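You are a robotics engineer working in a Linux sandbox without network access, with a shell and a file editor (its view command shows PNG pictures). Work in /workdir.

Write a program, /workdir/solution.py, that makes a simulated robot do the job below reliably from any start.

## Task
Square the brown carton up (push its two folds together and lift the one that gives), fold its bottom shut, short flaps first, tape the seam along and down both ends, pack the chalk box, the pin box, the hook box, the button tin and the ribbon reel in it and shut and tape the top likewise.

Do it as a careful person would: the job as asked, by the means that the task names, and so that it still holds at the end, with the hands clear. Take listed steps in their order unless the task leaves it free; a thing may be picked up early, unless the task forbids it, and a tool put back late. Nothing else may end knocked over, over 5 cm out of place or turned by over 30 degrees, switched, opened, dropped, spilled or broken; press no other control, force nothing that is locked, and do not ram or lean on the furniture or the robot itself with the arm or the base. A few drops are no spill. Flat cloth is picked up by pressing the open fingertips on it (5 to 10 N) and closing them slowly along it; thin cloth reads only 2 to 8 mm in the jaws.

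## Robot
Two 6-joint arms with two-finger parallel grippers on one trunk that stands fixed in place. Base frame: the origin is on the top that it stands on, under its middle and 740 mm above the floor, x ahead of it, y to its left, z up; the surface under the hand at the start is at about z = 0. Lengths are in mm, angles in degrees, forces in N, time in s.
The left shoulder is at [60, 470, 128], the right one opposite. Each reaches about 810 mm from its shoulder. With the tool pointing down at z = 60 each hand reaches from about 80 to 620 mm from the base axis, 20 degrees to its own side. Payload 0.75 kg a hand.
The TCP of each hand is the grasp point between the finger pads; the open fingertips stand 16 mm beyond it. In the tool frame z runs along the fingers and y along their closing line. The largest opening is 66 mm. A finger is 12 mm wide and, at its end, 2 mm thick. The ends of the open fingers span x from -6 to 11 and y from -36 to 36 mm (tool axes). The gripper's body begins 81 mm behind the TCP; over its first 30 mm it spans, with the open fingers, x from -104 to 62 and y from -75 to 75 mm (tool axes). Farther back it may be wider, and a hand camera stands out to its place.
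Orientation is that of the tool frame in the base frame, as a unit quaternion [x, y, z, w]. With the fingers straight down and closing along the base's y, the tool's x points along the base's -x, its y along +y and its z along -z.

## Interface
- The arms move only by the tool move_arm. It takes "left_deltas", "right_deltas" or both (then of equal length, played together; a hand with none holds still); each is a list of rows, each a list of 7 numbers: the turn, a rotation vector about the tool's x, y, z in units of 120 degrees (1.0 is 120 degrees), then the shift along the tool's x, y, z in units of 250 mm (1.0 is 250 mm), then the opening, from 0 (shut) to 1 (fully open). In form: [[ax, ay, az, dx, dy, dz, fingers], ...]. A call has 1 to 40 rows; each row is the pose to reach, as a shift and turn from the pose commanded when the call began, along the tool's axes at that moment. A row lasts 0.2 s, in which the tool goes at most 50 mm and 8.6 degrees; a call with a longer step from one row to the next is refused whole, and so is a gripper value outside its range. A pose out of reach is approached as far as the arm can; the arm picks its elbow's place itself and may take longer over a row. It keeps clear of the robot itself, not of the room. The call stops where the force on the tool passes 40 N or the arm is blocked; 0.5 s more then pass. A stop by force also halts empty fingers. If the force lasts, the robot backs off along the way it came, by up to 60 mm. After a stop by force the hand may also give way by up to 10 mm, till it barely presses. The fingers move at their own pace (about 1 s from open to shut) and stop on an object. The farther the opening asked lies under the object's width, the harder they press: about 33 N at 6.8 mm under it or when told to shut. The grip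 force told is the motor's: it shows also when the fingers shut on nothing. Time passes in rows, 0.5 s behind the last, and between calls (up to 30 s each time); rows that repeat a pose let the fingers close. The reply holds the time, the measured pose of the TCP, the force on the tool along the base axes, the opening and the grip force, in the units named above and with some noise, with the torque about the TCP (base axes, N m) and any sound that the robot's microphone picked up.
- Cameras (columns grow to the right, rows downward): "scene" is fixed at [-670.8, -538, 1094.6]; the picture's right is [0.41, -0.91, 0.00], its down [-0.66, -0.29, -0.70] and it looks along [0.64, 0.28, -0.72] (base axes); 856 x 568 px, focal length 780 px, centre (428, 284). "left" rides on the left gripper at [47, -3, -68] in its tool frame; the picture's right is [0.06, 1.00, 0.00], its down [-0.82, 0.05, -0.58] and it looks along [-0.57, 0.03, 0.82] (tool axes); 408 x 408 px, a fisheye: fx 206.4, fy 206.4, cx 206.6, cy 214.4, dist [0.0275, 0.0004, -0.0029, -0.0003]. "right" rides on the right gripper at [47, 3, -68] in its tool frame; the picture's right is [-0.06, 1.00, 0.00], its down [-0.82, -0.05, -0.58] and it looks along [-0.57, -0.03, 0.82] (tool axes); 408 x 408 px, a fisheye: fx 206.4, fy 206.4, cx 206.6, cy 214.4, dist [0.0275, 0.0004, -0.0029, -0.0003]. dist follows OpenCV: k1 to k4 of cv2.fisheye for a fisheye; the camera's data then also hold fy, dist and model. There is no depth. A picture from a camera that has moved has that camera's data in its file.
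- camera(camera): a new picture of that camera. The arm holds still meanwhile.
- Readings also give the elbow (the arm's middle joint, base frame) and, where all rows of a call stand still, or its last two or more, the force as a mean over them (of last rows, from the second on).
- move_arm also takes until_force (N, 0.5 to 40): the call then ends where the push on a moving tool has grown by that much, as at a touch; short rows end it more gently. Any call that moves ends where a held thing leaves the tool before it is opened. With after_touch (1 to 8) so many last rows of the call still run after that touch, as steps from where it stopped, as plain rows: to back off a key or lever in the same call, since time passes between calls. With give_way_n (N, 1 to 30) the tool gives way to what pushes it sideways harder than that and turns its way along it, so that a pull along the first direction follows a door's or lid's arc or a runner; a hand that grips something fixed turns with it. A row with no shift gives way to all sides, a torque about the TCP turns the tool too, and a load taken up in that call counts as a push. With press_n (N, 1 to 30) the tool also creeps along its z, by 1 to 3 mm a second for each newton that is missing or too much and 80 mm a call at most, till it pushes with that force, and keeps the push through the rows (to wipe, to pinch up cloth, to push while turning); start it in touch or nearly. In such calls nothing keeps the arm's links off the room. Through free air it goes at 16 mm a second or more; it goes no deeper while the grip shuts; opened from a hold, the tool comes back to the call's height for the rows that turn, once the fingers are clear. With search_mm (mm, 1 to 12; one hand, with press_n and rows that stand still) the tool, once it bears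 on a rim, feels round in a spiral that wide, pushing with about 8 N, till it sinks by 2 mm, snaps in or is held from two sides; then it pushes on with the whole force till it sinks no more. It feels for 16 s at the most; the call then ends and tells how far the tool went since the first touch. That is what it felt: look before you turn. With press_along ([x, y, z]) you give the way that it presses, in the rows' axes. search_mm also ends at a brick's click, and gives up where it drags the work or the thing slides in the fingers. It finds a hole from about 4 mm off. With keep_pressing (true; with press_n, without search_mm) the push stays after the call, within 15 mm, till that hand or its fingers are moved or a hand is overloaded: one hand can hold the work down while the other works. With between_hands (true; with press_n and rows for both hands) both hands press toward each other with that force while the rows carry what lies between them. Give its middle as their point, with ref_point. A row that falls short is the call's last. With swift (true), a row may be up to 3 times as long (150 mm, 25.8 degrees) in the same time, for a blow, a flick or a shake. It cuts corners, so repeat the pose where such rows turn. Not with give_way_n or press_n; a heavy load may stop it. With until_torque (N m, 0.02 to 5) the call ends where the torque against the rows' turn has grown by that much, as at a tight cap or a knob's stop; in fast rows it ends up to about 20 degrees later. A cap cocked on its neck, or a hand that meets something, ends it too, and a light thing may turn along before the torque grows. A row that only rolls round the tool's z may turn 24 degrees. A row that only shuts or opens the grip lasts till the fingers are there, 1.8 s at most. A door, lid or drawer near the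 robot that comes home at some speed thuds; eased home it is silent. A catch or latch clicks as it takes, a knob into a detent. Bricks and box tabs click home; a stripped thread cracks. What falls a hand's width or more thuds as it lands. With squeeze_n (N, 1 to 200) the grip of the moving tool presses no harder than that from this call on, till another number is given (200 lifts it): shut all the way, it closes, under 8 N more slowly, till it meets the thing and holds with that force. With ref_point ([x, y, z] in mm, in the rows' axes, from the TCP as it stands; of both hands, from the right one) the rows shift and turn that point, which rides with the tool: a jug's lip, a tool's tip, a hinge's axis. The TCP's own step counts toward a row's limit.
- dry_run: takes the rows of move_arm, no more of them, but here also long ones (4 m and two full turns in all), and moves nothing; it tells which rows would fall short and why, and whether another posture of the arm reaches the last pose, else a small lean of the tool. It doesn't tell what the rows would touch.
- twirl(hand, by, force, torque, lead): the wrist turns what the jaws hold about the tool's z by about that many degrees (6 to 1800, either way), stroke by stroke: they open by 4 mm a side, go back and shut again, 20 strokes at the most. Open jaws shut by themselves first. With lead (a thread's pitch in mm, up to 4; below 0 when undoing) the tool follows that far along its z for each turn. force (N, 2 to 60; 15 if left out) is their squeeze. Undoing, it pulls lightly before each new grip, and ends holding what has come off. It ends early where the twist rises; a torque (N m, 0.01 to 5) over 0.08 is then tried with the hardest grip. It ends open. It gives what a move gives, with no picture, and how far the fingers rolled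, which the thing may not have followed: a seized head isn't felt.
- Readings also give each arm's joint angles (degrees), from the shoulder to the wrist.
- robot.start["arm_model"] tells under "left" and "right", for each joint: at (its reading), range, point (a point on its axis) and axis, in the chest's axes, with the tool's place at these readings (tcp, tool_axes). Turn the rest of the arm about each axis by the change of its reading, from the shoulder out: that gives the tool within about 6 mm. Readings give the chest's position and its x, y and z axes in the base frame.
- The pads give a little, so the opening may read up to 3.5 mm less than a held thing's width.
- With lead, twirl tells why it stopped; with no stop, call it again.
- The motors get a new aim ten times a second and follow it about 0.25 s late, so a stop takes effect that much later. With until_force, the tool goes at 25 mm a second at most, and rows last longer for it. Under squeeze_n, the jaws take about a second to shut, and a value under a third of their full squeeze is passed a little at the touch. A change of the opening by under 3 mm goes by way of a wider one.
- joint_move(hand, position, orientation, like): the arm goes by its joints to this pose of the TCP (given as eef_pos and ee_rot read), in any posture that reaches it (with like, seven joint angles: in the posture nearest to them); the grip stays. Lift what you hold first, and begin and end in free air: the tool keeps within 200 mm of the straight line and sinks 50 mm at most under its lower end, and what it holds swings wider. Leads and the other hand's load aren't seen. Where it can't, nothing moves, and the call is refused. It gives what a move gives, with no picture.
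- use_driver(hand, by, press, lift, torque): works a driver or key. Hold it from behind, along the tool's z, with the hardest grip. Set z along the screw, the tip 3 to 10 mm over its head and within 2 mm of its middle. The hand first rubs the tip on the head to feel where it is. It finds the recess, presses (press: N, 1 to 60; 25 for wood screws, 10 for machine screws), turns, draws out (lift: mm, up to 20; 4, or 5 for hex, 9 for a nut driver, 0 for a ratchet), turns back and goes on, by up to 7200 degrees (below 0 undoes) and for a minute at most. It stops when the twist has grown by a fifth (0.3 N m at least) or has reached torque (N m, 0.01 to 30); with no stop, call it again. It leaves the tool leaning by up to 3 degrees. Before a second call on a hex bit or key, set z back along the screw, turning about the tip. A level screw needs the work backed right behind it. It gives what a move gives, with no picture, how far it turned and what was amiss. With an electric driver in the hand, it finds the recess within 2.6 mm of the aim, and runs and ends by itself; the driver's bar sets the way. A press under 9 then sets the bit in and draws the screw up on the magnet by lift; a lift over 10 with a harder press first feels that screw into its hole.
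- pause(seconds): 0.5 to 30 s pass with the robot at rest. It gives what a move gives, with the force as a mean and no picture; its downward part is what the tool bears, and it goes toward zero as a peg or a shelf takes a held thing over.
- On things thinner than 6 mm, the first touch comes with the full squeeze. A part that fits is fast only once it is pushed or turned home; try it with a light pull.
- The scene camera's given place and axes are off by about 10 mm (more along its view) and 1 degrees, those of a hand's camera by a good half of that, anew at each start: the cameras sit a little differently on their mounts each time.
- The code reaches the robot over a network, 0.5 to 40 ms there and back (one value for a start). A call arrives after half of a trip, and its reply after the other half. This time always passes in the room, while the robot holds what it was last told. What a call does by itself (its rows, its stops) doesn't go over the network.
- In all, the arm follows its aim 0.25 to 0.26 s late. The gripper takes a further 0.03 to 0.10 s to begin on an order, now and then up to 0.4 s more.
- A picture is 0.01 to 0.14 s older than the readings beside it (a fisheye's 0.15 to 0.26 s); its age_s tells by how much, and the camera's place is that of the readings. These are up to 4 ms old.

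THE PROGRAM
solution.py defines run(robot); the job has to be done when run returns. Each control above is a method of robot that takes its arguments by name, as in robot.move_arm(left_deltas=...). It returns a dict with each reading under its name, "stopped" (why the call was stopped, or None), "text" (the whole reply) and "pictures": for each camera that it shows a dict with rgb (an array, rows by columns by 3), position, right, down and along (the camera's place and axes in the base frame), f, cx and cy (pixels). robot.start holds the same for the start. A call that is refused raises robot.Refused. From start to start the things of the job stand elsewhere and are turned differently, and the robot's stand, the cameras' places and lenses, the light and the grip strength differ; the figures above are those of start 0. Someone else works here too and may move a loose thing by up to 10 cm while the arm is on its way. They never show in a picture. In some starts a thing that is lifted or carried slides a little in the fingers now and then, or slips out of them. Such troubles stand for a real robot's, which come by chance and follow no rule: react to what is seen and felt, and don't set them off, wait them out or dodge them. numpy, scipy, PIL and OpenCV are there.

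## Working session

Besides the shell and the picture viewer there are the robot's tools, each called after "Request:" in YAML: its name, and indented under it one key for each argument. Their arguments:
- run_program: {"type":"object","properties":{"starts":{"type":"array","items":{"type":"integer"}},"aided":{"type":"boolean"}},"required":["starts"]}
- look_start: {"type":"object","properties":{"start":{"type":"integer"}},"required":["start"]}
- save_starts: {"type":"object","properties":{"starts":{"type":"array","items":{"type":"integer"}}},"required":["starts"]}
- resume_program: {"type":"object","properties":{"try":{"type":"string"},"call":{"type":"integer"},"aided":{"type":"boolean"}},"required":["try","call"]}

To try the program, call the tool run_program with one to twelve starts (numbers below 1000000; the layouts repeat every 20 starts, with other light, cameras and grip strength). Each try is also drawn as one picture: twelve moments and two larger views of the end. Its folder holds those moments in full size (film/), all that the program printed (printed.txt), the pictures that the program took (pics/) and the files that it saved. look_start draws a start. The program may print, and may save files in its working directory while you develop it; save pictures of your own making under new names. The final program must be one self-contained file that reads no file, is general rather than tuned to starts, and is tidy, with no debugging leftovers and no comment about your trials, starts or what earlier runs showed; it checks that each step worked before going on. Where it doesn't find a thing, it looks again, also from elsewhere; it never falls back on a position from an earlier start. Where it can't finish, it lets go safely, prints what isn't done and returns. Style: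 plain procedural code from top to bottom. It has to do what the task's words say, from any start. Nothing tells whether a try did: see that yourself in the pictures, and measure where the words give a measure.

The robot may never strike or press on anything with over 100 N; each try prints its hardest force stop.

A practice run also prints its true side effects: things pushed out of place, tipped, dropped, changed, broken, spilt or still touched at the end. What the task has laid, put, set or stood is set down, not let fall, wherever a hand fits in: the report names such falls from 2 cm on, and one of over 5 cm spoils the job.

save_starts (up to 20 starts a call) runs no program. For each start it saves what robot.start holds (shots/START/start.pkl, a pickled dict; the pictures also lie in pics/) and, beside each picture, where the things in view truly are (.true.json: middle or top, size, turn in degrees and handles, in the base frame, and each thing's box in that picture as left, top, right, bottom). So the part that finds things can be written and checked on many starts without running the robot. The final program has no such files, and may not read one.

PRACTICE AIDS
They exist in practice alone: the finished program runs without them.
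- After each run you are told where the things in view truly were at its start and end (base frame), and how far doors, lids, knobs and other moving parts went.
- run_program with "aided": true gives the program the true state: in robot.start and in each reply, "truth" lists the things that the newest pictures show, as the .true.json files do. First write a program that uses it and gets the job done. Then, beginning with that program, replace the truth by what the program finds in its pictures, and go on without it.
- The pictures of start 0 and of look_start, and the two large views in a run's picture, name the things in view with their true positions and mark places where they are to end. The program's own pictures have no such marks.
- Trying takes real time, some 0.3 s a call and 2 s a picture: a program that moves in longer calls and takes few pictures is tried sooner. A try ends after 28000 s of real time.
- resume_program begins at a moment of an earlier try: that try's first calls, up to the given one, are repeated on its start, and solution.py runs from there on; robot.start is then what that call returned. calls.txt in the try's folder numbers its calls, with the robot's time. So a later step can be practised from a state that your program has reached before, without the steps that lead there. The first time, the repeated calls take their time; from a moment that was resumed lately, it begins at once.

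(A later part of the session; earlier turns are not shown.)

```bash
cd /workdir; sed -n 1,470p src/p3.py
```

```text
# ---------------------------------------------------------------- sliding things about

WORK = placed(200, -20, 15)  # where both hands reach the carton and the tape gun passes the camera pole
STATIONS = [(x, y) for x in range(130, 251, 15) for y in range(180, 331, 15)]  # for the board, left of the carton


def drag(ways, force):
    """Presses the fingertips of one or both hands on a thing and slides it along their ways. It takes two hands to turn it."""
    swing(**{hand: shifted(way[0], Z * 70) for hand, way in ways.items()})
    move(**{hand: shifted(way[0], Z * 20) for hand, way in ways.items()})
    settle(*ways)
    for hand, way in ways.items():
        if abs(touch(hand, way[0].p[2])) > 14:
            raise Trouble('the fingertips have come down on something else')
    give = {hand: Z * (rig.aim[hand].p[2] - way[0].p[2]) for hand, way in ways.items()}
    push = dict.fromkeys(ways, 0.)
    paths = {hand: ways[hand][:1] * 3 + path + path[-1:] * 2 for hand, path in in_steps(ways, 30, 6).items()}
    for step in range(1, min(map(len, paths.values()))):
        for hand, path in paths.items():
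            push[hand] += np.clip(force - force_on(hand)[2], -10, 10) * 0.8
            give[hand] += 0.7 * level(path[step - 1].p - pose_of(hand).p) * (step > 2)
        if not move(**{hand: shifted(path[step], give[hand] - Z * push[hand] * softness(hand, path[step].p))
                       for hand, path in paths.items()}, mm=11, deg=3, may_stop=True):
            break
    move(**{hand: [Pose(pose_of(hand).p + Z * rise, rig.aim[hand].R) for rise in (5, 70)] for hand in ways})


def fingers_on(hand, pose, spot, side):
    """Fingertips on a spot of a thing with the camera towards one of its sides; they slant where that helps the arm."""
    point, side = local(pose, *spot), pose.R @ side
    inward = level(SHOULDER[hand] - point)
    slant = np.interp(np.linalg.norm(inward), [170, 300, 500, 600], [22, 0, 0, -18]) * (side @ unit(inward))
    return tips_at(point, slanted(side, slant, side))


def slide(hand, spot, side, way, opening, force):
    """Drags a thing by one spot through a list of its poses."""
    rig.opening[hand] = opening
    drag({hand: [fingers_on(hand, pose, spot, side) for pose in way]}, force)


def towards_shoulder(hand, pose, spot):
    return pose.R.T @ unit(level(SHOULDER[hand] - local(pose, *spot)))


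def gap_to(name, item, points):
    """Level distance of points from an item's outline."""
    size = ITEMS[name]
    offset = ((points - item.p) @ item.R)[..., :2]
    if size.round:
        return np.linalg.norm(offset, axis=-1) - size.width / 2
    beyond = np.abs(offset) - [size.length / 2, size.width / 2]
    return np.linalg.norm(np.maximum(beyond, 0), axis=-1) + np.minimum(beyond.max(axis=-1), 0)


def flap_room(pose, box):
    """How far the hand's body is from the open carton."""
    return (np.abs((pose.p + HAND_CORNERS @ pose.R.T - box.p) @ box.R) - [HALF_LENGTH, 140, 168]).max(axis=1).min()


def free_spot(board, items, way, box):
    """A place on the board with room for two fingertips, from which a pull does not turn it; and the camera's side."""
    travel = board.R.T @ (way[-1].p - board.p)

    def worth(spot):
        tips = spot + np.outer([-32, 32], X)
        room = [(BOARD[:2] - np.abs(tips[:, :2])).min() + 10, 24]
        room += [gap_to(name, item, board.p + tips @ board.R.T).min() for name, item in items.items()]
        return min(room) - 0.001 * abs(np.cross(spot, travel)[2]) - 0.01 * np.linalg.norm(spot[:2])

    def arm_room(spot, side):
        poses = [fingers_on(LEFT, pose, spot, side) for pose in way]
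        room = [min(2 * joint_room(LEFT, shifted(pose, Z * 70)) - 6, base_room(LEFT, pose)) for pose in poses]
        return min(0, *room, *[0.5 * flap_room(pose, box) - 5 for pose in poses if box]) + 0.5 * board.R[:, 1] @ (Y - X) * side[1]

    spots = sorted((np.array([x, y, BOARD[2]]) for x in range(-100, 101, 10) for y in range(-70, 71, 5)), key=worth)
    return max(((spot, side) for spot in spots[-150:] for side in (Y, -Y)), key=lambda choice: worth(choice[0]) + arm_room(*choice))


def carried(items, board, place):
    """Where the items come to lie when the board is moved."""
    R = place.R @ board.R.T
    return {name: Pose(place.p + R @ (item.p - board.p), R @ item.R) if item.p[2] > 0 else item for name, item in items.items()}


def outline(pose, first, last, half_width):
    corners = [local(pose, x, y * half_width) for x, y in ((first, -1), (last, -1), (last, 1), (first, 1), (first, -1))]
    return np.vstack([np.linspace(*side, 12) for side in zip(corners, corners[1:])])


def board_room(board, items, taken):
    """The board's least clearance from the points taken, the pole, the left arm's base and the back of the table."""
    beyond = np.abs((np.vstack([taken, [[48, 0, 0], [34, 34, 0], [0, 48, 0]]]) - board.p) @ board.R)[:, :2] - BOARD[:2]
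    edge = outline(board, -BOARD[0], BOARD[0], BOARD[1])
    room = [beyond.max(axis=1).min(), (np.interp(edge[:, 1], [190, 260], [375, 320]) - edge[:, 0]).min()]
    return min(room + [gap_to(name, item, SHOULDER[LEFT]) - 95 for name, item in items.items()])


def slide_board(board, items, worth, enough, stations, box=None):
    """Slides the board to where it is worth most, till it is worth enough; returns it and the items as they then lie."""
    for attempt in range(5):
        places = [placed(x, y, yaw_of(board)) for x, y in stations]
        if worth(board, items) > enough:
            return board, items
        goal = max(places, key=lambda place: worth(place, carried(items, board, place)) - 0.02 * apart(place, board)[0])
        if worth(board, items) > worth(goal, carried(items, board, goal)) - 4 - 3 * attempt:
            return board, items
        way = [board, goal]
        if apart(board, goal)[0] > 150:
            low = min(way, key=lambda pose: pose.p[1])
            way.insert(1, placed(min(low.p[0], 215), max(low.p[1], 110), yaw_of(board)))
        slid = tried(slide, LEFT, *free_spot(board, items, way, box), way, 62, 16)
        board, items = slid and tried(see_goods, goal, items) or see_goods(board, items)
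    raise Trouble('the board does not slide to its place')


def clear_board(board, items):
    """Makes room for squaring the carton up."""
    taken = np.vstack([outline(SQUARING, -140, 260, 122), outline(WORK, -HALF_LENGTH, HALF_LENGTH, HALF_WIDTH + 30)])
    under_hand = outline(SQUARING, -285, -235, 42)

    def worth(place, goods):
        return min(25, board_room(place, goods, taken), *[gap_to(name, item, under_hand).min() for name, item in goods.items()])

    return slide_board(board, items, worth, 8, STATIONS)[0]


def return_board(home, board):
    slide_board(*see_goods(board, []), lambda place, items: -apart(place, home)[0], -15, [home.p[:2]])


# ---------------------------------------------------------------- squaring up

SQUARING = placed(183, -45, -121)  # the wall that lies on the table, with the flat carton between pole and leaflet


def turning_grip(way):
    """The right hand's way on the flat carton: as far from the left fold as the arm's base, the pole and the leaflet allow."""
    def poses(x, y):
        return [tips_at(local(pose, x, y, 13), SQUARING.R @ slanted(X, 3, X)) for pose in way]

    def worth(spot):
        room = [min(base_room(RIGHT, pose) - 15, pose.p[0] - 70, 215 - pose.p[0]) for pose in poses(*spot)]
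        return spot[0] + 10 * min(0, *room)

    return poses(*max(((x, y) for x in range(60, 221, 20) for y in range(-80, 81, 20) if x > 130 or abs(y) > 50), key=worth))


def bring_sleeve(sleeve):
    """Slides the flat carton, whose x runs from its left fold to its right one, to where it is squared up."""
    for attempt in range(5):
        distance, angle = apart(sleeve, SQUARING)
        if distance < 9 + 2 * attempt and angle < 4 + attempt:
            return sleeve
        if sleeve.p[1] < -230:
            way = [sleeve, placed(70 + 0.4 * sleeve.p[0], -205, yaw_of(sleeve))]
            spot = [-35, 0, 12]
            tried(slide, RIGHT, spot, towards_shoulder(RIGHT, sleeve, spot), way, FULL_OPENING, 10)
        else:
            way = [sleeve, SQUARING]
            if sleeve.p[1] < -140:
                way.insert(1, placed(148, -130, (yaw_of(sleeve) + 3 * yaw_of(SQUARING)) / 4))
            rig.opening.update(left=0, right=0)
            tried(drag, {LEFT: [tips_at(local(pose, -90, 5, 9), SQUARING.R @ slanted(X, 33, -X)) for pose in way],
                         RIGHT: turning_grip(way)}, 10)
            nudge(LEFT, Z * 80 + Y * 130)
        sleeve, _ = see_sleeve(way[-1], [2])
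    raise Trouble('the flat carton does not slide to its place')


def squeeze_folds(u, start, force):
    """The right hand pushes the carton against the left one, keeping its height and line, till it bears with a force."""
    backstop = pose_of(LEFT).p
    for _ in range(24):
        off = start.p - pose_of(RIGHT).p
        push = force_on(RIGHT) @ u
        if push > force or off @ u > 65:
            return push > force
        given, backstop = level(backstop - pose_of(LEFT).p), pose_of(LEFT).p
        move(left=shifted(rig.aim[LEFT], given * 2 + u * 1.5 * (push > 5)),
             right=shifted(rig.aim[RIGHT], -u * (3 if push > 5 else 6) + (off - u * (off @ u)) * 0.8), mm=5)
    return False


def lift_fold(force):
    """Lifts the right fold round the left one, keeping up the squeeze, till it gives; else lays it down again."""
    span, way_back = np.linalg.norm(tips_of(RIGHT) - tips_of(LEFT)), []
    for _ in range(16):
        line = tips_of(RIGHT) - tips_of(LEFT)
        if np.linalg.norm(line) < span - 7:
            return True
        along = unit(line)
        way_back.insert(0, Pose(pose_of(RIGHT).p - along * 6, rig.aim[RIGHT].R))
        nudge(RIGHT, unit(Z - along * along[2]) * 12 - along * np.clip(force - force_on(RIGHT) @ along, -4, 4) * 0.7, mm=7)
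    move(right=way_back, mm=15)
    return False


def open_sleeve(sleeve, angle, height):
    """Pushes the two folds together and lifts the right one till the walls stand about square. Returns their right hinge.

    A flat carton gives most readily where the right fingertip meets it at the height of the crease."""
    u, v = sleeve.R[:, 0], sleeve.R[:, 1]
    flat = angle < 8
    left = tips_at(local(sleeve, -126, -12), slanted(u, 42, -v))
    right = tips_at(local(sleeve, 132 + 151 * cos(angle), -12, 0 if flat else 151 * sin(angle) - 3), slanted(-u, 4, u))
    rig.opening.update(left=0, right=0)
    swing(left=shifted(left, Z * 100), right=shifted(right, Z * 100))
    move(left=shifted(left, Z * 25), right=shifted(right, Z * 25))
    settle(LEFT, RIGHT)
    touch(LEFT, left.p[2])
    left = Pose(left.p + Z * (pose_of(LEFT).p[2] - 4 - left.p[2]), left.R)
    if flat:
        touch(RIGHT, right.p[2])
        right = Pose(right.p + Z * (pose_of(RIGHT).p[2] + height - right.p[2]), right.R)
    move(left=left, right=right, hold=1)
    settle(RIGHT)
    squeezed = squeeze_folds(u, right, 23 if flat else 5)
    fold = Pose(pose_of(RIGHT).p - level(pose_of(LEFT).p), right.R)
    if not squeezed or flat and not lift_fold(26):
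        move(**{hand: [Pose(pose_of(hand).p + u * away + Z * rise, rig.aim[hand].R) for rise in (3, 100)]
                for hand, away in ((LEFT, -6), (RIGHT, 6))}, mm=20)
        raise Trouble('the fold does not give')
    backstop, reached = level(pose_of(LEFT).p), np.degrees(np.arcsin(min(1, tips_of(RIGHT)[2] / 150)))
    left = Pose(backstop + Z * left.p[2] + u * 6, left.R)
    for now in [step for step in (20, 30, 45, 60, 75) if step > reached + 5] + [84]:
        arc = 150 * (u * (cos(now) - cos(angle)) + Z * (sin(now) - sin(angle)))
        move(left=left, right=shifted(fold, backstop + arc - u * 6), mm=8, hold=1)
    return level(pose_of(LEFT).p) + u * 238


def overbend(hinge, u):
    """Leans the walls over as far as they go, so that they spring back to square. Returns the pose of the wall below."""
    R = slanted(u, 26, u)

    def at(angle, sink):
        return tips_at(hinge + 153 * (u * cos(angle) + Z * sin(angle)) + u * 6 - Z * (6 + sink), R)

    move(right=[at(90, 0), at(97, 8)], deg=4, mm=8, hold=1)
    out = shifted(rig.aim[LEFT], Z * 40 - u * 30)
    move(left=[out, shifted(out, Z * 130 - u * 80)], mm=20)
    move(right=[at(105, 10), at(115, 10)], mm=8)
    for _ in range(3):
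        if tips_of(RIGHT)[2] > 119:
            move(right=[at(angle, 10) for angle in (125, 135, 150) if at(angle, 10).p[2] < rig.aim[RIGHT].p[2]], mm=5, until_force=15)
    hinge = level(pose_of(RIGHT).p + R[:, 2] * 16) + u * 102
    wait(25)
    move(right=[at(angle, min(8, (angle - 110) / 2)) for angle in (130, 120, 110, 100, 88, 76)], mm=10)
    nudge(RIGHT, Z * 80 + u * 20)
    return placed(*(hinge - u * 112)[:2], heading(u))


def square_up():
    """Returns the pose of the wall that the opened carton lies on, and the angle of the walls."""
    sleeve, angle = see_sleeve(placed(150, -270, -100), [2], sure=False)
    for height in (7.5, 5, 9, 7, 3):
        if angle < 8:
            sleeve = bring_sleeve(sleeve)
        opened = tried(lambda: overbend(open_sleeve(sleeve, angle, height), sleeve.R[:, 0]))
        sleeve, angle = see_sleeve(opened or sleeve, [90, 55, 25, 2] if opened else [2, 25, 55, 90])
        if abs(angle - 92) < 16:
            return sleeve, angle
    raise Trouble('the carton does not stay square')


def push_past_pole(sleeve, angle):
    """Pushes the opened carton along till the right hand can get at its bottom flaps."""
    for _ in range(3):
        u = sleeve.R[:, 0]
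        travel = (sleeve.p[1] + 170) / -u[1]
        if travel - 150 * cos(angle) < 10:
            return sleeve, angle
        start = tips_at(local(sleeve, -134, 0, 30), slanted(u, 45, -u))
        rig.opening[LEFT] = FULL_OPENING
        swing(left=shifted(start, Z * 60 - u * 20))
        move(left=start)
        settle(LEFT)
        nudge(LEFT, u * (travel + 18), mm=12, hold=1)
        nudge(LEFT, Z * 110 + Y * 230 + X * 60)
        sleeve, angle = see_sleeve(shifted(sleeve, u * travel), [80])
    raise Trouble('the carton does not slide past the camera pole')


def stand_on_top(sleeve, angle):
    """Takes the lying carton by its upper bottom flap and stands it at the work place, bottom up."""
    centre = local(sleeve, 151 * cos(angle), 0, 151 * sin(angle) - 73)
    hold = np.array([np.clip(48 - 90 * cos(angle), 20, 40), -100., 77.])
    grip = pointing([-sin(35) * cos(12), cos(35) * cos(12), -sin(12)], X)
    grasp = Pose(centre + sleeve.R @ hold, sleeve.R @ grip)
    before = shifted(grasp, grasp.R[:, 2] * -74)
    rig.opening[RIGHT] = FULL_OPENING
    swing(right=Pose(before.p + Z * 35 - Y * 45, pointing(grasp.R[:, 2] - Z * 0.3, grasp.R[:, 0])))
    move(right=[shifted(before, -Y * 25), before])
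    settle(RIGHT)
    move(right=grasp, hold=1)
    set_jaws(RIGHT, 0, squeeze_n=200)
    if width_of(RIGHT) < 1:
        raise Trouble('the hand has not got the flap')
    swivel = wrapped(yaw_of(WORK) + 180 - yaw_of(sleeve))
    path = []
    for tipped, moved, turned in ((20, 0, 0), (45, 0, 0), (70, 0.3, 0), (90, 0.75, 0.2), (90, 1, 0.6), (90, 1, 1)):
        R = turn(Z, swivel * turned) @ sleeve.R @ turn(X, -tipped)
        point = level(centre) * (1 - moved) + WORK.p * moved + Z * (120 * sin(tipped) + 79 * cos(tipped) + 20)
        path.append(Pose(point + R @ hold, R @ turn(X, min(12, tipped / 5)) @ grip))
    move(right=path, mm=20, deg=6)
    settle(RIGHT)
    nudge(RIGHT, -Z * 20, mm=6, hold=1)
    set_jaws(RIGHT, 40)
    nudge(RIGHT, Z * 70)


def stand_up(sleeve, angle):
    for _ in range(3):
        tried(lambda: stand_on_top(*push_past_pole(sleeve, angle)))
        if tried(see_carton, WORK, BOTTOM_UP, UP):
            return
        sleeve, angle = see_sleeve(sleeve, [90, 70])
    raise Trouble('the carton does not stand')


# ---------------------------------------------------------------- flaps

def on_both_sides(at, steps):
    """Poses for both hands; side is 1 for the left hand and -1 for the right one."""
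    return {hand: [at(side, *np.atleast_1d(step)) for step in steps] for hand, side in ((LEFT, 1), (RIGHT, -1))}


def swing_both(at, step):
    swing(**{hand: way[0] for hand, way in on_both_sides(at, [step]).items()})


def spread_long_flaps(box, middle, last):
    """Bends them outwards, which makes room for the hands. Each open hand straddles a flap."""
    def at(side, angle, rise=0):
        out = box.R[:, 1] * side
        tip = (local(box, 0, 73 * side, middle + LONG_CREASE + rise)
               + 45 * (Z * cos(angle) + out * sin(angle)) + 3 * (Z * sin(angle) - out * cos(angle)))
        return tips_at(tip + 33 * (out * cos(10) - Z * sin(10)), slanted(-out, 10, box.R[:, 0]))

    rig.opening.update(left=FULL_OPENING, right=FULL_OPENING)
    swing_both(at, (-25, 70))
    move(**on_both_sides(at, [(-25, 50)]))
    settle(LEFT, RIGHT)
    move(**on_both_sides(at, [(-25, 5)]), mm=15)
    settle(LEFT, RIGHT)
    move(**on_both_sides(at, np.linspace(-10, last, 8)), mm=7, hold=1)
    wait(2)
    move(**on_both_sides(at, [last - 25, last - 50, (last - 65, 20), (last - 65, 80)]), mm=15)


# fingertips on their way round a short flap: inwards from the crease, height over it, slant of the hand. At first the
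# finger's back overhangs the flap's edge like a wedge, which presses the carton on the table.
SHORT_FLAP_ARC = [(-45, 54, -20), (-22, 50, -20), (0, 40, -20), (16, 30, -12), (32, 17, 2), (42, 2, 16), (43, -14, 16),
                  (34, -30, 10), (22, -40, 4)]


def fold_short_flaps(box, middle):
    """Both at once, and far down into the carton, so that they spring back level."""
    def at(side, inwards, height, slant):
        out, own = box.R[:, 0] * side, box.R[:, 1] * side
        return tips_at(local(box, (110 - inwards) * side, 0, middle + SHORT_CREASE + height),
                       pointing(-Z - out * tan(slant) - own * tan(19), own))

    rig.opening.update(left=0, right=0)
    swing_both(at, (-40, 115, -20))
    move(**on_both_sides(at, SHORT_FLAP_ARC[:1]))
    settle(LEFT, RIGHT)
    follow(**on_both_sides(at, SHORT_FLAP_ARC[1:]))
    wait(14)
    move(**on_both_sides(at, [(34, -25, 10), (44, 0, 14), (44, 40, 14), (30, 115, 0)]), mm=12)


def bring_to_work(box, middle, flaps):
    """Both hands pinch the spread long flaps and slide the carton to the work place. The left hand keeps its hold."""
    def at(side, place, angles, back=0):
        out, angle = place.R[:, 1] * side, -angles[0 if side > 0 else 1]
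        R = slanted(-out, 20, place.R[:, 0])
        return Pose(local(place, 0, 77 * side, middle + LONG_CREASE) + (Z * cos(angle) + out * sin(angle)) * 54 - R[:, 2] * back, R)

    def both(*where):
        return {LEFT: [at(1, *where)], RIGHT: [at(-1, *where)]}

    rig.opening.update(left=56, right=56)
    swing(at(1, box, flaps, 75), at(-1, box, flaps, 75))
    move(**both(box, flaps, 48))
    settle(LEFT, RIGHT)
    move(**both(box, flaps), mm=15)
    move(**both(box, (-20, -20)), mm=8, hold=1)
    settle(LEFT, RIGHT)
    rig.opening.update(left=0, right=0)
    play({hand: [rig.aim[hand]] for hand in SHOULDER}, hold=5, squeeze_n=200)
    follow(**{hand: way * 3 for hand, way in both(WORK, (-20, -20)).items()}, deg=3)
    let_go_of_flap(RIGHT)
    nudge(LEFT, -Z * 6)
    return WORK


def let_go_of_flap(hand):
    set_jaws(hand, 40)
    nudge(hand, rig.aim[hand].R[:, 2] * -70)


# a fingertip on its way round a long flap: distance from the seam, height over the crease, slant of the hand
LONG_FLAP_ARC = [(168, -5, 15), (148, 2, 18), (135, 22, 22), (112, 42, 27), (88, 54, 30), (64, 54, 33), (44, 42, 35),
                 (35, 24, 35), (33, 10, 35), (33, -2, 35)]


def fold_long_flaps(box, middle):
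    """One after the other. The right hand stays astride the edge, a finger on its flap and one backing the wall."""
    def at(side, across, height, slant):
        a, out = box.R[:, 0], box.R[:, 1] * side
        tip = local(box, 0, across * side, middle + LONG_CREASE + height)
        if side > 0:
            return tips_at(tip, slanted(-out, slant, out))
        R = turn(Z, -15) @ slanted(-out, slant + 10, -a)
        return tips_at(tip - R[:, 1] * 34, R)

    for hand, side in ((RIGHT, -1), (LEFT, 1)):
        if width_of(hand) < 12:
            let_go_of_flap(hand)
        rig.opening[hand] = FULL_OPENING
        swing(**{hand: at(side, 175, 110, 15)})
        move(**{hand: at(side, *LONG_FLAP_ARC[0])})
        settle(hand)
        move(**{hand: [at(side, *step) for step in LONG_FLAP_ARC]}, mm=8, deg=3, hold=1)
        press_down(hand, 14 if hand == RIGHT else 6)
    wait(5)
    move(left=[at(1, *step) for step in LONG_FLAP_ARC[-2:-6:-1] + [(88, 80, 34)]], mm=15)


def hold_long_flaps(box, middle):
    """The left hand takes over both flaps, one finger on each, at the near end."""
    a, b = box.R[:, 0], box.R[:, 1]
    back, across = b * sin(25) - a * cos(25), a * sin(25) + b * cos(25)

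    def at(angle, rise=0):
        tip = (local(box, -61, 75, middle + LONG_CREASE + rise) - across * 26
               + 52 * (Z * cos(angle) - b * sin(angle)) + 8 * (b * cos(angle) + Z * sin(angle)))
        return tips_at(tip, slanted(-back, 30, back))

    rig.opening[LEFT] = 50
    swing(left=at(10, 45))
    move(left=at(25, 20))
    settle(LEFT)
    move(left=[at(45), at(70), at(90), at(90, -20)], mm=8, hold=1)
    away = shifted(rig.aim[RIGHT], Z * 50 - b * 50)
    move(right=[away, shifted(away, Z * 60 - b * 80)])


def shut_flaps(middle, flaps):
    """Folds those that are still open, the short ones first. Returns the carton, with the left hand holding it shut."""
    box, flaps = see_carton(WORK, middle, flaps)
    if min(flaps[2:]) < 82 and max(flaps[:2]) > -15:
        spread_long_flaps(box, middle, 85)
        box, flaps = see_carton(box, middle, (-33, -33, *flaps[2:]))
    if min(flaps[2:]) < 82:
        fold_short_flaps(box, middle)
        box, flaps = see_carton(box, middle, (*flaps[:2], 92, 92))
    if min(flaps[2:]) < 82:
        raise Trouble('a short flap has sprung back')
    if max(flaps[:2]) < 0:
        box = bring_to_work(box, middle, flaps)
    elif max(apart(box, WORK)[0] / 4, apart(box, WORK)[1]) > 5:
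        box = slide_carton(box, middle, [WORK])
    fold_long_flaps(box, middle)
    box, flaps = see_carton(box, middle, (50, 88, 92, 92), [LEFT])
    if flaps[0] < 30 or flaps[1] < 70:
        raise Trouble('a long flap has not gone down')
    hold_long_flaps(box, middle)
    box, flaps = see_carton(box, middle, SHUT, [RIGHT])
```

```bash
cd /workdir; sed -n 470,904p src/p3.py
```

```text
    box, flaps = see_carton(box, middle, SHUT, [RIGHT])
    if min(flaps) < 70:
        raise Trouble('a long flap has slipped from the hand')
    return box


# ---------------------------------------------------------------- the tape gun

GUN_PLACES = [placed(50, -680, 0), placed(400, -200, -130), placed(250, -400, 0)]  # its own, then those under its way


def fetch_gun(gun):
    """Lifts the fallen gun by the end of its handle, so that it hangs, and lays it down in its place, hub up."""
    ahead, spot = gun.R[:, 0], level(local(gun, -25)) + Z * 26
    slant = 0.1 * np.clip((SHOULDER[RIGHT] - spot) @ ahead - 300, 0, 250)
    side = max((1, -1), key=lambda sign: joint_room(RIGHT, Pose(spot, slanted(-ahead, slant, ahead * sign))))
    grasp = Pose(spot, slanted(-ahead, slant, ahead * side))
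    rig.opening[RIGHT] = FULL_OPENING
    swing(right=shifted(grasp, Z * 120))
    move(right=shifted(grasp, Z * 40))
    settle(RIGHT)
    move(right=grasp, hold=1)
    settle(RIGHT)
    set_jaws(RIGHT, 0, squeeze_n=13)
    if abs(width_of(RIGHT) - 23) > 6:
        raise Trouble('the hand has not got the tape gun')
    hanging = Pose(np.array([270., -290., 345.]), pointing(-Z, ahead * side))
    halfway = between(grasp, hanging, 0.25)
    move(right=[Pose(level(halfway.p) + Z * 190, halfway.R), hanging], mm=15)
    home = chained(rig.gun_home, inverse(gun_grasp(placed(0, 0, 0))))
    ahead = unit(level(home.R[:, 0]))
    down = Pose(level(local(home, -25)) + Z * 30, pointing(-Z, ahead * side * gun.R[2, 2]))
    down = shifted(down, Y * min(0, base_room(RIGHT, down) - 8))
    for pose in (Pose(np.array([255., -470., 345.]), DOWN), shifted(down, ahead * 265 + Z * 300)):
        play({RIGHT: joint_path(RIGHT, rig.aim[RIGHT], pose)}, hold=2)
    rise = 245 + touch(RIGHT, 275)
    move(right=[shifted(down, ahead * 265 * (1 - sin(angle)) + Z * rise * cos(angle)) for angle in range(10, 91, 10)], mm=12, hold=1)
    set_jaws(RIGHT, 55)
    nudge(RIGHT, Z * 120)


def gun_in_place():
    """Sees the gun lying in its place. If it has fallen elsewhere, or on its hub, it is fetched first."""
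    for number, place in enumerate(GUN_PLACES):
        gun = tried(see_gun, place, False, hands=[RIGHT])
        if gun and number == 0 and gun.R[2, 2] > 0:
            return gun
        if gun and rig.gun_home:
            fetch_gun(gun)
            return see_gun(GUN_PLACES[0], sure=False)
    raise Trouble('the tape gun is not to be found')


def in_reach(hand, poses):
    return 'fall short' not in rig.robot.dry_run(**{hand + '_deltas': rows_for(hand, poses)})['text']


def take_gun(box, middle):
    """Brings it to the carton and returns its pose in the tool's frame. A gun too near the arm's base is first slid outwards.

    It is lifted with a light grip, so that it droops to its rest and cannot do so later."""
    gun = gun_in_place()
    for slides_left in (2, 1, 0):
        grasp = gun_grasp(gun)
        swing(right=shifted(grasp, Z * 130))
        if not slides_left or in_reach(RIGHT, [shifted(grasp, Y * 5)]):
            break
        goal = shifted(gun, -Y * 18)
        spot = HUB + Z * 54
        slide(RIGHT, spot, towards_shoulder(RIGHT, gun, spot), [gun, goal], 50, 14)
        gun = see_gun(goal)
    rig.opening[RIGHT] = 58
    move(right=shifted(grasp, Z * 40))
    settle(RIGHT)
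    move(right=grasp, hold=1)
    settle(RIGHT)
    take_hold(RIGHT, 'tape gun', 23, 18)
    rig.taken[RIGHT] = rig.gun_home = rig.gun_home or rig.taken[RIGHT]
    nudge(RIGHT, Z * 110, mm=15, hold=2)
    nudge(RIGHT, Z * 40, mm=15, squeeze_n=200)
    held = see_grip()
    nudge(RIGHT, Z * 120)
    swing(right=gun_at(box, middle, held, *BESIDE_CARTON))
    return see_grip(held)


def gun_at(box, middle, held, place, lean):
    """The tool pose that puts the roller at a place on the lid, with the gun leaning towards the robot."""
    a, b = box.R[:, 0], box.R[:, 1]
    roller = Pose(local(box, *place) + Z * (middle + LID), turn(b, -lean) @ np.column_stack([-Z, a, -b]))
    return chained(roller, inverse(Pose(local(held, *ROLLER), held.R)))


# The roller's aim: along the seam, over the lid, and the gun's lean. The aim lies inside the carton, and the arm's give
# turns that into the pressure that makes the tape stick. At the far end the stretched arm sags by about 20 mm.
BESIDE_CARTON = (0, -235, 150), 30
ONTO_FAR_END = [(134, -28, 12), (105, -26, 6), (80, -18, 5)]
UP_FAR_END = [(77, -6, 7), (78, 6, 11), (83, 17, 20)]
ROUND_FAR_EDGE = (98, 27, 28)
ONTO_LID = [(93, 30, 22), (87, 14, 16)]
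FAR_HALF = [(83, 2, 12), (52, 0, 12), (18, -2, 12)]
NEAR_HALF = [(-14, -5, 15), (-46, -11, 20), (-74, -17, 27), (-98, -22, 34), (-114, -25, 40)]
ROUND_NEAR_EDGE = [(-138, -8, 52), (-146, 2, 58), (-140, -8, 58)]
ONTO_NEAR_END = [(-124, -10, 58), (-110, -4, 58), (-98, 3, 58)]
GUN_SWAY = 4.  # how far left of its reckoned place the weight of the gun bends the roller


def steady_from_side(box, middle):
    """The left hand leaves the seam to the gun, and presses on the left flap instead."""
    a, b = box.R[:, 0], box.R[:, 1]
    back = b * cos(30) + a * sin(30)
    hold = tips_at(local(box, -20, 58, middle + LID + 3), slanted(-back, 48, back))
    lifted = shifted(rig.aim[LEFT], Z * (pose_of(LEFT).p[2] + 35 - rig.aim[LEFT].p[2]))
    rig.opening[LEFT] = 30
    move(left=[lifted, shifted(lifted, b * 90), shifted(hold, Z * 40), shifted(hold, Z * 12)])
    settle(LEFT)
    press_down(LEFT, 18)


def tape_seam(box, middle, held):
    """Up the far end, along the seam and down the near end, where setting the gun upright cuts the tape.

    Tells whether the strip is whole. The hand is aimed by the grip seen in the air; a load pries the gun from that."""
    a, b = box.R[:, 0], box.R[:, 1]
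    trim = -Y * GUN_SWAY

    def at(along, height, lean):
        return gun_at(box, middle, held, trim + [along, 0, height], lean)

    def roller():
        return (local(chained(pose_of(RIGHT), pried), *ROLLER) - local(box, 0, -GUN_SWAY, middle + LID)) @ box.R

    def roll(*steps, force=None):
        """Each step is repeated till the roller is on the seam, and bears on the lid with that force."""
        for step in steps:
            for _ in range(4):
                move(right=at(*step), mm=6, deg=2.5, hold=1)
                aside, missing = roller()[1], force - force_on(RIGHT)[2] if force else 0
                trim[1:] = np.clip(trim[1:] - [0.7 * aside, missing], [-40, -20], 25)
                if abs(aside) < 6 and missing < 4:
                    break

    def press_on(step):
        """Aims ever deeper into the far end till tape is heard to be laid there."""
        roll(step)
        while not rig.heard and trim[0] > -16:
            trim[0] -= 6
            roll(step)
        last, rig.heard = rig.heard[-1:], []
        return last == ['rip']

    def roll_till(reached, first, change, most, force=None):
        for step in first + np.outer(range(most), change):
            roll(step, force=force)
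            if reached():
                return step
        raise Trouble('the tape gun does not do its work')

    press_down(LEFT, 16)
    move(right=[at(150, 40, 28), at(156, -5, 22), at(148, -28, 16)], hold=2)
    held = pried = see_grip(held)
    trim[2] = np.clip(-48 - roller()[2], -10, 15)
    rig.heard.clear()
    roll(*ONTO_FAR_END)
    begun = [press_on(step) for step in UP_FAR_END]
    trim[0] = 0
    roll(ROUND_FAR_EDGE)
    roll_till(lambda: roller()[0] < 108 and roller()[2] > 5, (96, 37, 28), (0, 5, 0), 8)
    held = pried = see_grip(held)
    trim[2] = 0
    roll(*ONTO_LID)
    roll(*FAR_HALF, force=9)
    steady_from_side(box, middle)
    pried = see_grip(pried)
    roll(*NEAR_HALF, force=7)
    pried = see_grip(pried)
    roll_till(lambda: roller()[0] < -90, (-124, -27, 44), (-7, 0, 0), 10, force=6)
    trim[2] = 0
    roll(*ROUND_NEAR_EDGE)
    held = pried = see_grip(held)
    rips = len(rig.heard) + 2
    trim += [0, -10, np.clip(-16 - roller()[2], -15, 15) * 0.8]
    roll(*ONTO_NEAR_END)
    low = roll_till(lambda: roller()[2] < -33, (-88, 0, 58), (0, -5, 0), 12)
    roll_till(lambda: rig.heard[-1:] != ['rip'], low + (0, 8, -6), (0, 4, -4), 7)
    nudge(RIGHT, -a * 55 - b * 15, mm=10)
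    nudge(RIGHT, Z * 90 - b * 70, mm=15)
    lifted = shifted(rig.aim[LEFT], Z * 50)
    move(left=[lifted, shifted(lifted, Z * 50 + X * 80 + Y * 40)])
    return any(begun[:2]) and rig.heard[:rips] == ['rip'] * rips


def stow_gun(box, middle, held):
    swing(right=gun_at(box, middle, held, *BESIDE_CARTON))
    put_back(RIGHT)


def shut_and_tape(middle, flaps):
    box = retried(shut_flaps, middle, flaps)
    held = retried(take_gun, box, middle, hands=[RIGHT])
    whole = tape_seam(box, middle, held)
    if not tried(stow_gun, box, middle, held, hands=[RIGHT]):
        tried(gun_in_place, hands=[RIGHT])
    box, flaps = see_carton(box, middle, SHUT, taped=True)
    if not whole or min(flaps) < 70:
        raise Trouble('the tape has not stuck all the way')
    return box


# ---------------------------------------------------------------- turning over and sliding

def turn_over(box):
    """Pinches the long walls between one left and two right fingertips and rolls the carton about that line.

    It lags behind the right hand, which therefore rolls by more than half a turn."""
    def both(angle, height, share, gap):
        place = between(box, shifted(WORK, -4 * X), share)
        a, b = place.R[:, 0], place.R[:, 1]
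        centre = local(place, z=height) - (a * 8 + b * 22) * max(0, sin(angle))
        pivot = pointing(-b - Z * tan(35) - a * tan(25), -Z) @ turn(Z, 240)
        up, pitch = turn(b, -angle) @ (Z * cos(15) - a * sin(15)), 32 * cos(angle)
        roller = pointing(b * cos(pitch) - up * sin(pitch), up)
        return tips_at(centre + b * (82 + gap), pivot), tips_at(centre - b * (82 + gap), roller)

    def go(*stages, **options):
        left, right = zip(*[both(*stage) for stage in stages])
        move(left=list(left), right=list(right), **options)

    rig.opening.update(left=0, right=FULL_OPENING)
    swing(*[shifted(pose, Z * 60) for pose in both(-12, 130, 0, 22)])
    go((-12, 102, 0, 25), (-12, 102, 0, 15))
    settle(LEFT, RIGHT)
    go((-12, 102, 0, -8), mm=5, hold=1)
    go(*[(angle, height, share, -8) for angle, height, share in (
        (-12, 137, 0), (10, 165, 0.2), (45, 180, 0.4), (90, 190, 0.6), (135, 190, 0.8), (165, 170, 1), (188, 145, 1))], mm=15, deg=6)
    go((188, 105, 1, -8), (182, 68, 1, -7), mm=6, hold=1)
    go((182, 72, 1, 20), mm=8)
    go((180, 190, 1, 30))


def turn_upright(box):
    for _ in range(3):
        tried(turn_over, box)
        if tried(see_carton, WORK, UPRIGHT, UP):
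            return
        box, _ = see_carton(WORK, BOTTOM_UP, SHUT)
    raise Trouble('the carton does not turn over')


OFF_BOARD_PLACE = [placed(184, -22, 15), placed(178, -32, -20), placed(141, -130, -20), placed(141, -190, -12), placed(160, -250, -5)]


def slide_carton(box, middle, way):
    """Slides it between both hands, which bear on its long walls."""
    def both(place, gap, rise=7):
        b, height, y = place.R[:, 1], middle + rise, place.p[1]
        return (tips_at(local(place, 0, HALF_WIDTH + 5 + gap, height), slanted(-b, np.interp(y, [-140, -35], [62, 25]), b)),
                tips_at(local(place, 0, -HALF_WIDTH - 7 - gap, height), slanted(b, np.interp(y, [-250, -190], [9, 15]), -b)))

    def go(*stages, **options):
        left, right = zip(*[both(*stage) for stage in stages])
        move(left=list(left), right=list(right), **options)

    rig.opening.update(left=FULL_OPENING, right=FULL_OPENING)
    swing(*both(box, 15, 82))
    go((box, 15))
    settle(LEFT, RIGHT)
    go((box, -9), mm=5)
    go(*[(place, -9) for place in way], mm=12, deg=3, hold=1)
    go((way[-1], 4, 12), (way[-1], 4, 112), mm=15)
    return way[-1]


def slide_off_board_place(box):
    for _ in range(3):
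        tried(slide_carton, box, UPRIGHT, [place for place in OFF_BOARD_PLACE if place.p[1] < box.p[1] + 25])
        swing(left=PARKED)
        box, _ = see_carton(OFF_BOARD_PLACE[-1], UPRIGHT, SHUT, [RIGHT])
        if box.p[1] < OFF_BOARD_PLACE[-1].p[1] + 25:
            return
    raise Trouble('the carton does not slide out of the way')


# ---------------------------------------------------------------- packing

OUT_OF_THE_WAY = Pose(np.array([230., -400., 280.]), DOWN)  # for the right hand


def grasp_room(name, grasp, items, box):
    """The least clearance of a grasp: from the arm's limits and base, the other items and the carton's flaps."""
    half = ITEMS[name].width / 2 + 18
    fingers = grasp.p + np.array([[x, y, 0] for x in (-10, 10) for y in (-half, half)]) @ grasp.R.T
    room = [2 * joint_room(LEFT, shifted(grasp, Z * rise)) for rise in (0, 45)]
    room += [base_room(LEFT, grasp) + 12, flap_room(grasp, box) + 4]
    room += [gap_to(other, item, fingers).min() + 8 for other, item in items.items() if other != name]
    return min(room)


def item_grasp(item, bracket_side, lean):
    out = turn(Z, bracket_side)[:, 0]
    return Pose(item.p + Z * 24 - out * 8 * sin(lean), slanted(out, lean, -out))


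def best_grasp(name, items, box):
    """Returns the clearance, the compass direction of the hand's bracket and the lean."""
    item = items[name]
    sides = range(0, 360, 20) if ITEMS[name].round else (yaw_of(item), yaw_of(item) + 180)
    return max((min(grasp_room(name, item_grasp(item, side, lean), items, box), 22 - abs(lean - 22) / 10), side, lean)
               for side in sides for lean in (16, 22, 28))


def pick(name, item, side, lean):
    size = ITEMS[name]
    rig.opening[LEFT] = min(FULL_OPENING, size.width + 18)
    grasp = item_grasp(item, side, lean)
    swing(left=Pose(np.array([245., 185., 200.]), grasp.R))
    move(left=shifted(grasp, Z * 45), hold=1)
    settle(LEFT)
    close_up = fit_item([look(LEFT)], name, item, 20)
    seen = close_up.pose if close_up.match > 0.55 else item
    if not size.round:
        side += wrapped(yaw_of(seen) - yaw_of(item), 180)
    grasp = item_grasp(seen, side, lean)
    move(left=shifted(grasp, Z * 30), hold=1)
    settle(LEFT)
    touch(LEFT, item.p[2] + 19)
    rig.aim[LEFT] = Pose(pose_of(LEFT).p, grasp.R)
    nudge(LEFT, Z * 3)
    height = pose_of(LEFT).p[2] - item.p[2]
    if height > 36:
        raise Trouble(f'a finger has landed on the {name}')
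    take_hold(LEFT, name, size.width, 20)
    nudge(LEFT, Z * 45, mm=15)
    move(left=Pose(np.array([245., 185., 205.]), grasp.R))
    return height


def place(name, box, floor, hang, lean):
    """Boxes are stacked right of the middle and round things left of it, clear of where the short flaps swing."""
    size = ITEMS[name]
    across = 33 if size.round else -35
    side = yaw_of(box) + (90 - 25 if size.round else -90)
    out = turn(Z, side)[:, 0]
    goal = Pose(local(box, 0, across, floor + hang) - out * 8 * sin(lean), slanted(out, lean, -out))
    above = Pose(local(box, 0, across * 0.6, 205), slanted(out, 5, -out))
    swing(left=above)
    move(left=Pose(local(box, 0, across * 0.7, 130), slanted(out, 10, -out)), hold=1)
    settle(LEFT)
    move(left=shifted(goal, Z * 22), mm=12, hold=1)
    settle(LEFT)
    touch(LEFT, goal.p[2])
    rig.aim[LEFT] = Pose(pose_of(LEFT).p, goal.R)
    nudge(LEFT, Z)
    if abs(width_of(LEFT) - size.width) > 8:
        raise Trouble(f'the {name} is no longer in the hand')
    del rig.taken[LEFT]
    set_jaws(LEFT, min(FULL_OPENING, size.width + 14))
    move(left=[shifted(rig.aim[LEFT], Z * 50 - out * 8), above], mm=20)


def pack_item(name, others, bench):
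    """The bench remembers the board, the carton, how high each stack in it is, and what has been picked up."""
    size, box = ITEMS[name], bench.box
    taken = outline(box, -HALF_LENGTH, HALF_LENGTH, HALF_WIDTH + 10)

    def worth(place, items):
        room = min(25, board_room(place, items, taken))
        return room if room < 3 else min(room + 10, best_grasp(name, items, box)[0])

    if name in bench.picked and lies_in(box, name):
        return
    bench.board, items = slide_board(*see_goods(bench.board, [name] + others), worth, 8, STATIONS, box)
    items[name] = see_item(name, items[name], bench.board)
    _, side, lean = best_grasp(name, items, box)
    hang = pick(name, items[name], side, lean)
    bench.picked.add(name)
    bench.box, _ = see_carton(box, UPRIGHT, (-50, -50, -5, -5), [RIGHT])
    swing(right=OUT_OF_THE_WAY)
    place(name, bench.box, bench.floors[size.round], hang, lean)
    if not lies_in(bench.box, name) and item_fitter(name, bench.board)(look_down_on(bench.board, 0), bench.board, 240).match > 0.55:
        raise Trouble(f'the {name} is not in the carton')
    bench.floors[size.round] += size.height


def open_wide():
    """Spreads the upright carton's long flaps till the hand fits between them."""
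    box, flaps = see_carton(WORK, UPRIGHT, UP)
    if max(flaps[:2]) > -38:
        spread_long_flaps(box, UPRIGHT, 110)
        box, flaps = see_carton(box, UPRIGHT, (-50, -50, 0, 0))
    if max(flaps[:2]) > -38:
        raise Trouble('a long flap is in the way')
    return box


def pack(board):
    """Returns where the board then lies."""
    bench = SimpleNamespace(box=retried(open_wide), board=board, floors={True: 6., False: 6.}, picked=set())
    swing(right=OUT_OF_THE_WAY)
    for count, name in enumerate(ITEMS):
        retried(pack_item, name, list(ITEMS)[count + 1:], bench)
    return bench.board


# ---------------------------------------------------------------- the job

def do_job(undone):
    calibrate()
    home, items = see_goods(placed(240, 100, 0), ITEMS, sure=False)
    board = clear_board(home, items)
    stand_up(*square_up())
    undone.pop(0)
    box = retried(shut_and_tape, BOTTOM_UP, UP)
    undone.pop(0)
    turn_upright(box)
    board = pack(board)
    undone.pop(0)
    box = retried(shut_and_tape, UPRIGHT, (-50, -50, 0, 0))
    undone.pop(0)
    slide_off_board_place(box)
    return_board(home, board)
    undone.pop(0)
    retried(gun_in_place, hands=[RIGHT])
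    undone.pop(0)


def run(robot):
    connect(robot)
    undone = ['squaring the carton up', 'shutting and taping its bottom', 'packing it', 'shutting and taping its top',
              'sliding the board back to its place', 'putting the tape gun back']
    try:
        do_job(undone)
    except (Trouble, robot.Refused) as trouble:
        print(f'Stopped: {trouble}. Not done: {", ".join(undone)}.')
        tried(withdraw, hands=[])
```

```bash
cd /workdir; cat dev/l.sh; ls runs/072_start165 | head -20; grep -nE '^(>>|see|  )' runs/072_start165/log.txt | head -5; grep -E '>>' runs/072_start165/log.txt | cut -c1-200 | sed -n 1,80p
```

```text
#!/bin/bash
# l.sh run first last [width]
awk -v a=$2 -v b=$3 '($1>=a && $1<=b) || ($1==">>" && p){print} {if($1!=">>")p=($1>=a&&$1<=b)}' runs/$1/log.txt | sed 's/STOP stopped in row.*hand): the force on the tool/STOP/; s/ yaw / y/; s/\.0 / /g' | grep -v ' cam ' | cut -c1-${4:-170}
calls.pkl
calls.txt
film
film.png
fits.pkl
log.txt
pics
pics.pkl
printed.txt
rig.pkl
solution.py
32:>> cal [-0.5, 0.1, -0.1, 2.2, -0.8, 2.6, -0.1, -0.3, -0.2, -2.1, 6.2, 2.2] [-1.3, -0.3, 0.2, 3.2, 0.3, 1.0, -0.5, 0.4, -0.0, -1.4, 7.4, 2.8]
41:>>   39 see board err 4,-4,0 m0.83 pics 4 val  true 
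42:>>   39 item chalk box err 3,-3,1 m0.84
43:>>   39 item button tin err 4,-1,0 m0.69
44:>>   39 item hook box err 3,-3,0 m0.63
>> cal [-0.5, 0.1, -0.1, 2.2, -0.8, 2.6, -0.1, -0.3, -0.2, -2.1, 6.2, 2.2] [-1.3, -0.3, 0.2, 3.2, 0.3, 1.0, -0.5, 0.4, -0.0, -1.4, 7.4, 2.8]
>>   39 see board err 4,-4,0 m0.83 pics 4 val  true 
>>   39 item chalk box err 3,-3,1 m0.84
>>   39 item button tin err 4,-1,0 m0.69
>>   39 item hook box err 3,-3,0 m0.63
>>   39 item ribbon reel err 3,-1,0 m0.56
>>   39 item pin box err 3,-2,0 m0.82
>>   63 see board err 4,-3,0 m0.90 pics 2 val  true 
>>   63 item chalk box err 4,-4,-1 m0.82
>>   63 item button tin err 5,-3,0 m0.63
>>   63 item hook box err 4,-3,0 m0.81
>>   63 item ribbon reel err 4,-3,0 m0.77
>>   63 item pin box err 6,-3,0 m0.72
>>   65 see carton err -2,2,0 m0.71 pics 1 val 2 true 2
>>   78 see carton err -1,3,0 m0.71 pics 1 val 2 true 2
>> !92 bring_sleeve/drag stopped in row 3 (right hand): the force on the tool passed its limit at 40 N (the readings are from after the stop); the commanded pose is now the measured one 
>>   98 see carton err 1,3,0 m0.62 pics 2 val 2 true 2
>>   114 see carton err 0,4,0 m0.61 pics 1 val 2 true 2
>> 115-146 open_sleeve t192 c 190,-33,82 yaw 61 v 88,-48,0 lW=88
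>> 147-154 overbend t233 c 175,-69,79 yaw 63 v 89,-46,0 lW=93
>>   156 see carton err 30,47,0 m0.69 pics 1 val 72 true 93 BAD
>> PRINT 175 Setback: the fold does not give.
>>   182 see carton err -1,-7,0 m0.66 pics 1 val 96 true 93
>>   189 see carton err 1,11,0 m0.75 pics 1 val 73 true 76 BAD
>> 183-190 push_past_pole t284 
>> 191-201 stand_on_top t306 c 213,-16,122 yaw 11 v 1,0,-100 lW=79
>>   204 see carton err 2,0,6 m0.72 pics 2 val 13,1,0,1,1 true -11 -1 -1 0 0 BAD
>>   flaps 1,0,1,1
>>   207 see carton err 3,-1,6 m0.70 pics 2 val 14,-1,1,0,0 true -11 -1 -1 0 0 BAD
>>   flaps -1,1,0,0
>> 208-216 spread_long_flaps t330 c 208,-16,122 yaw 4 v 0,0,-100 bB=-33 fB=-35 lW=96
>>   219 see carton err 2,4,-2 m0.68 pics 2 val -5,-29,-34,1,0 true 6 -35 -33 0 0
>>   flaps -29,-34,1,0
>> !237 fold_short_flaps stopped in row 2 (right hand): the force on the tool passed its limit at 42 N (the readings are from after the stop); the commanded pose is now the measured one 
>> PRINT 237 Setback: stopped in row 2 (right hand): the force on the tool passed its limit at 42 N (the readings are from after the stop); the commanded pose is now the measured one.
>>   245 see carton err 2,-2,2 m0.58 pics 2 val 0,87,88,92,92 true 3 -35 -33 45 47
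>>   flaps 87,88,92,92
>> 246-252 slide_carton t398 in 249,-35,161 yaw -169.0 bB=-91 fB=-93 lB=42 lW=66 rB=42
>> !269 fold_long_flaps stopped in row 29 (left hand): the force on the tool passed its limit at 41 N (the readings are from after the stop); the commanded pose is now the measured one 
>> PRINT 269 Setback: stopped in row 29 (left hand): the force on the tool passed its limit at 41 N (the readings are from after the stop); the commanded pose is now the measured one.
>>   277 see carton err 3,2,8 m0.52 pics 2 val 21,-46,-73,-2,13 true -22 -92 -75 35 47 BAD
>>   flaps -46,-73,36,13
>> !297 fold_short_flaps stopped in row 2 (left hand): the force on the tool passed its limit at 42 N (the readings are from after the stop); the commanded pose is now the measured one 
>> PRINT 297 Setback: stopped in row 2 (left hand): the force on the tool passed its limit at 42 N (the readings are from after the stop); the commanded pose is now the measured one.
>> PRINT 317 Setback: the carton is not to be seen.
>> PRINT 337 Setback: the carton is not to be seen.
>> PRINT 357 Setback: the carton is not to be seen.
>> PRINT 377 Setback: the carton is not to be seen.
>>   385 see carton err 1,0,-1 m0.50 pics 2 val 6,-40,-69,79,85 true -10 -92 -75 45 47
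>>   flaps 96,-69,45,85
>> 386-394 spread_long_flaps t1170 c 242,28,122 yaw 9 v 0,0,-100 bB=-81 fB=-92 lB=45 lW=80 rB=47
>> PRINT 409 Setback: the carton is not to be seen.
>> PRINT 429 Stopped: the carton is not to be seen. Not done: shutting and taping its bottom, packing it, shutting and taping its top, sliding the board back to its place, putting the tape gun back.
```

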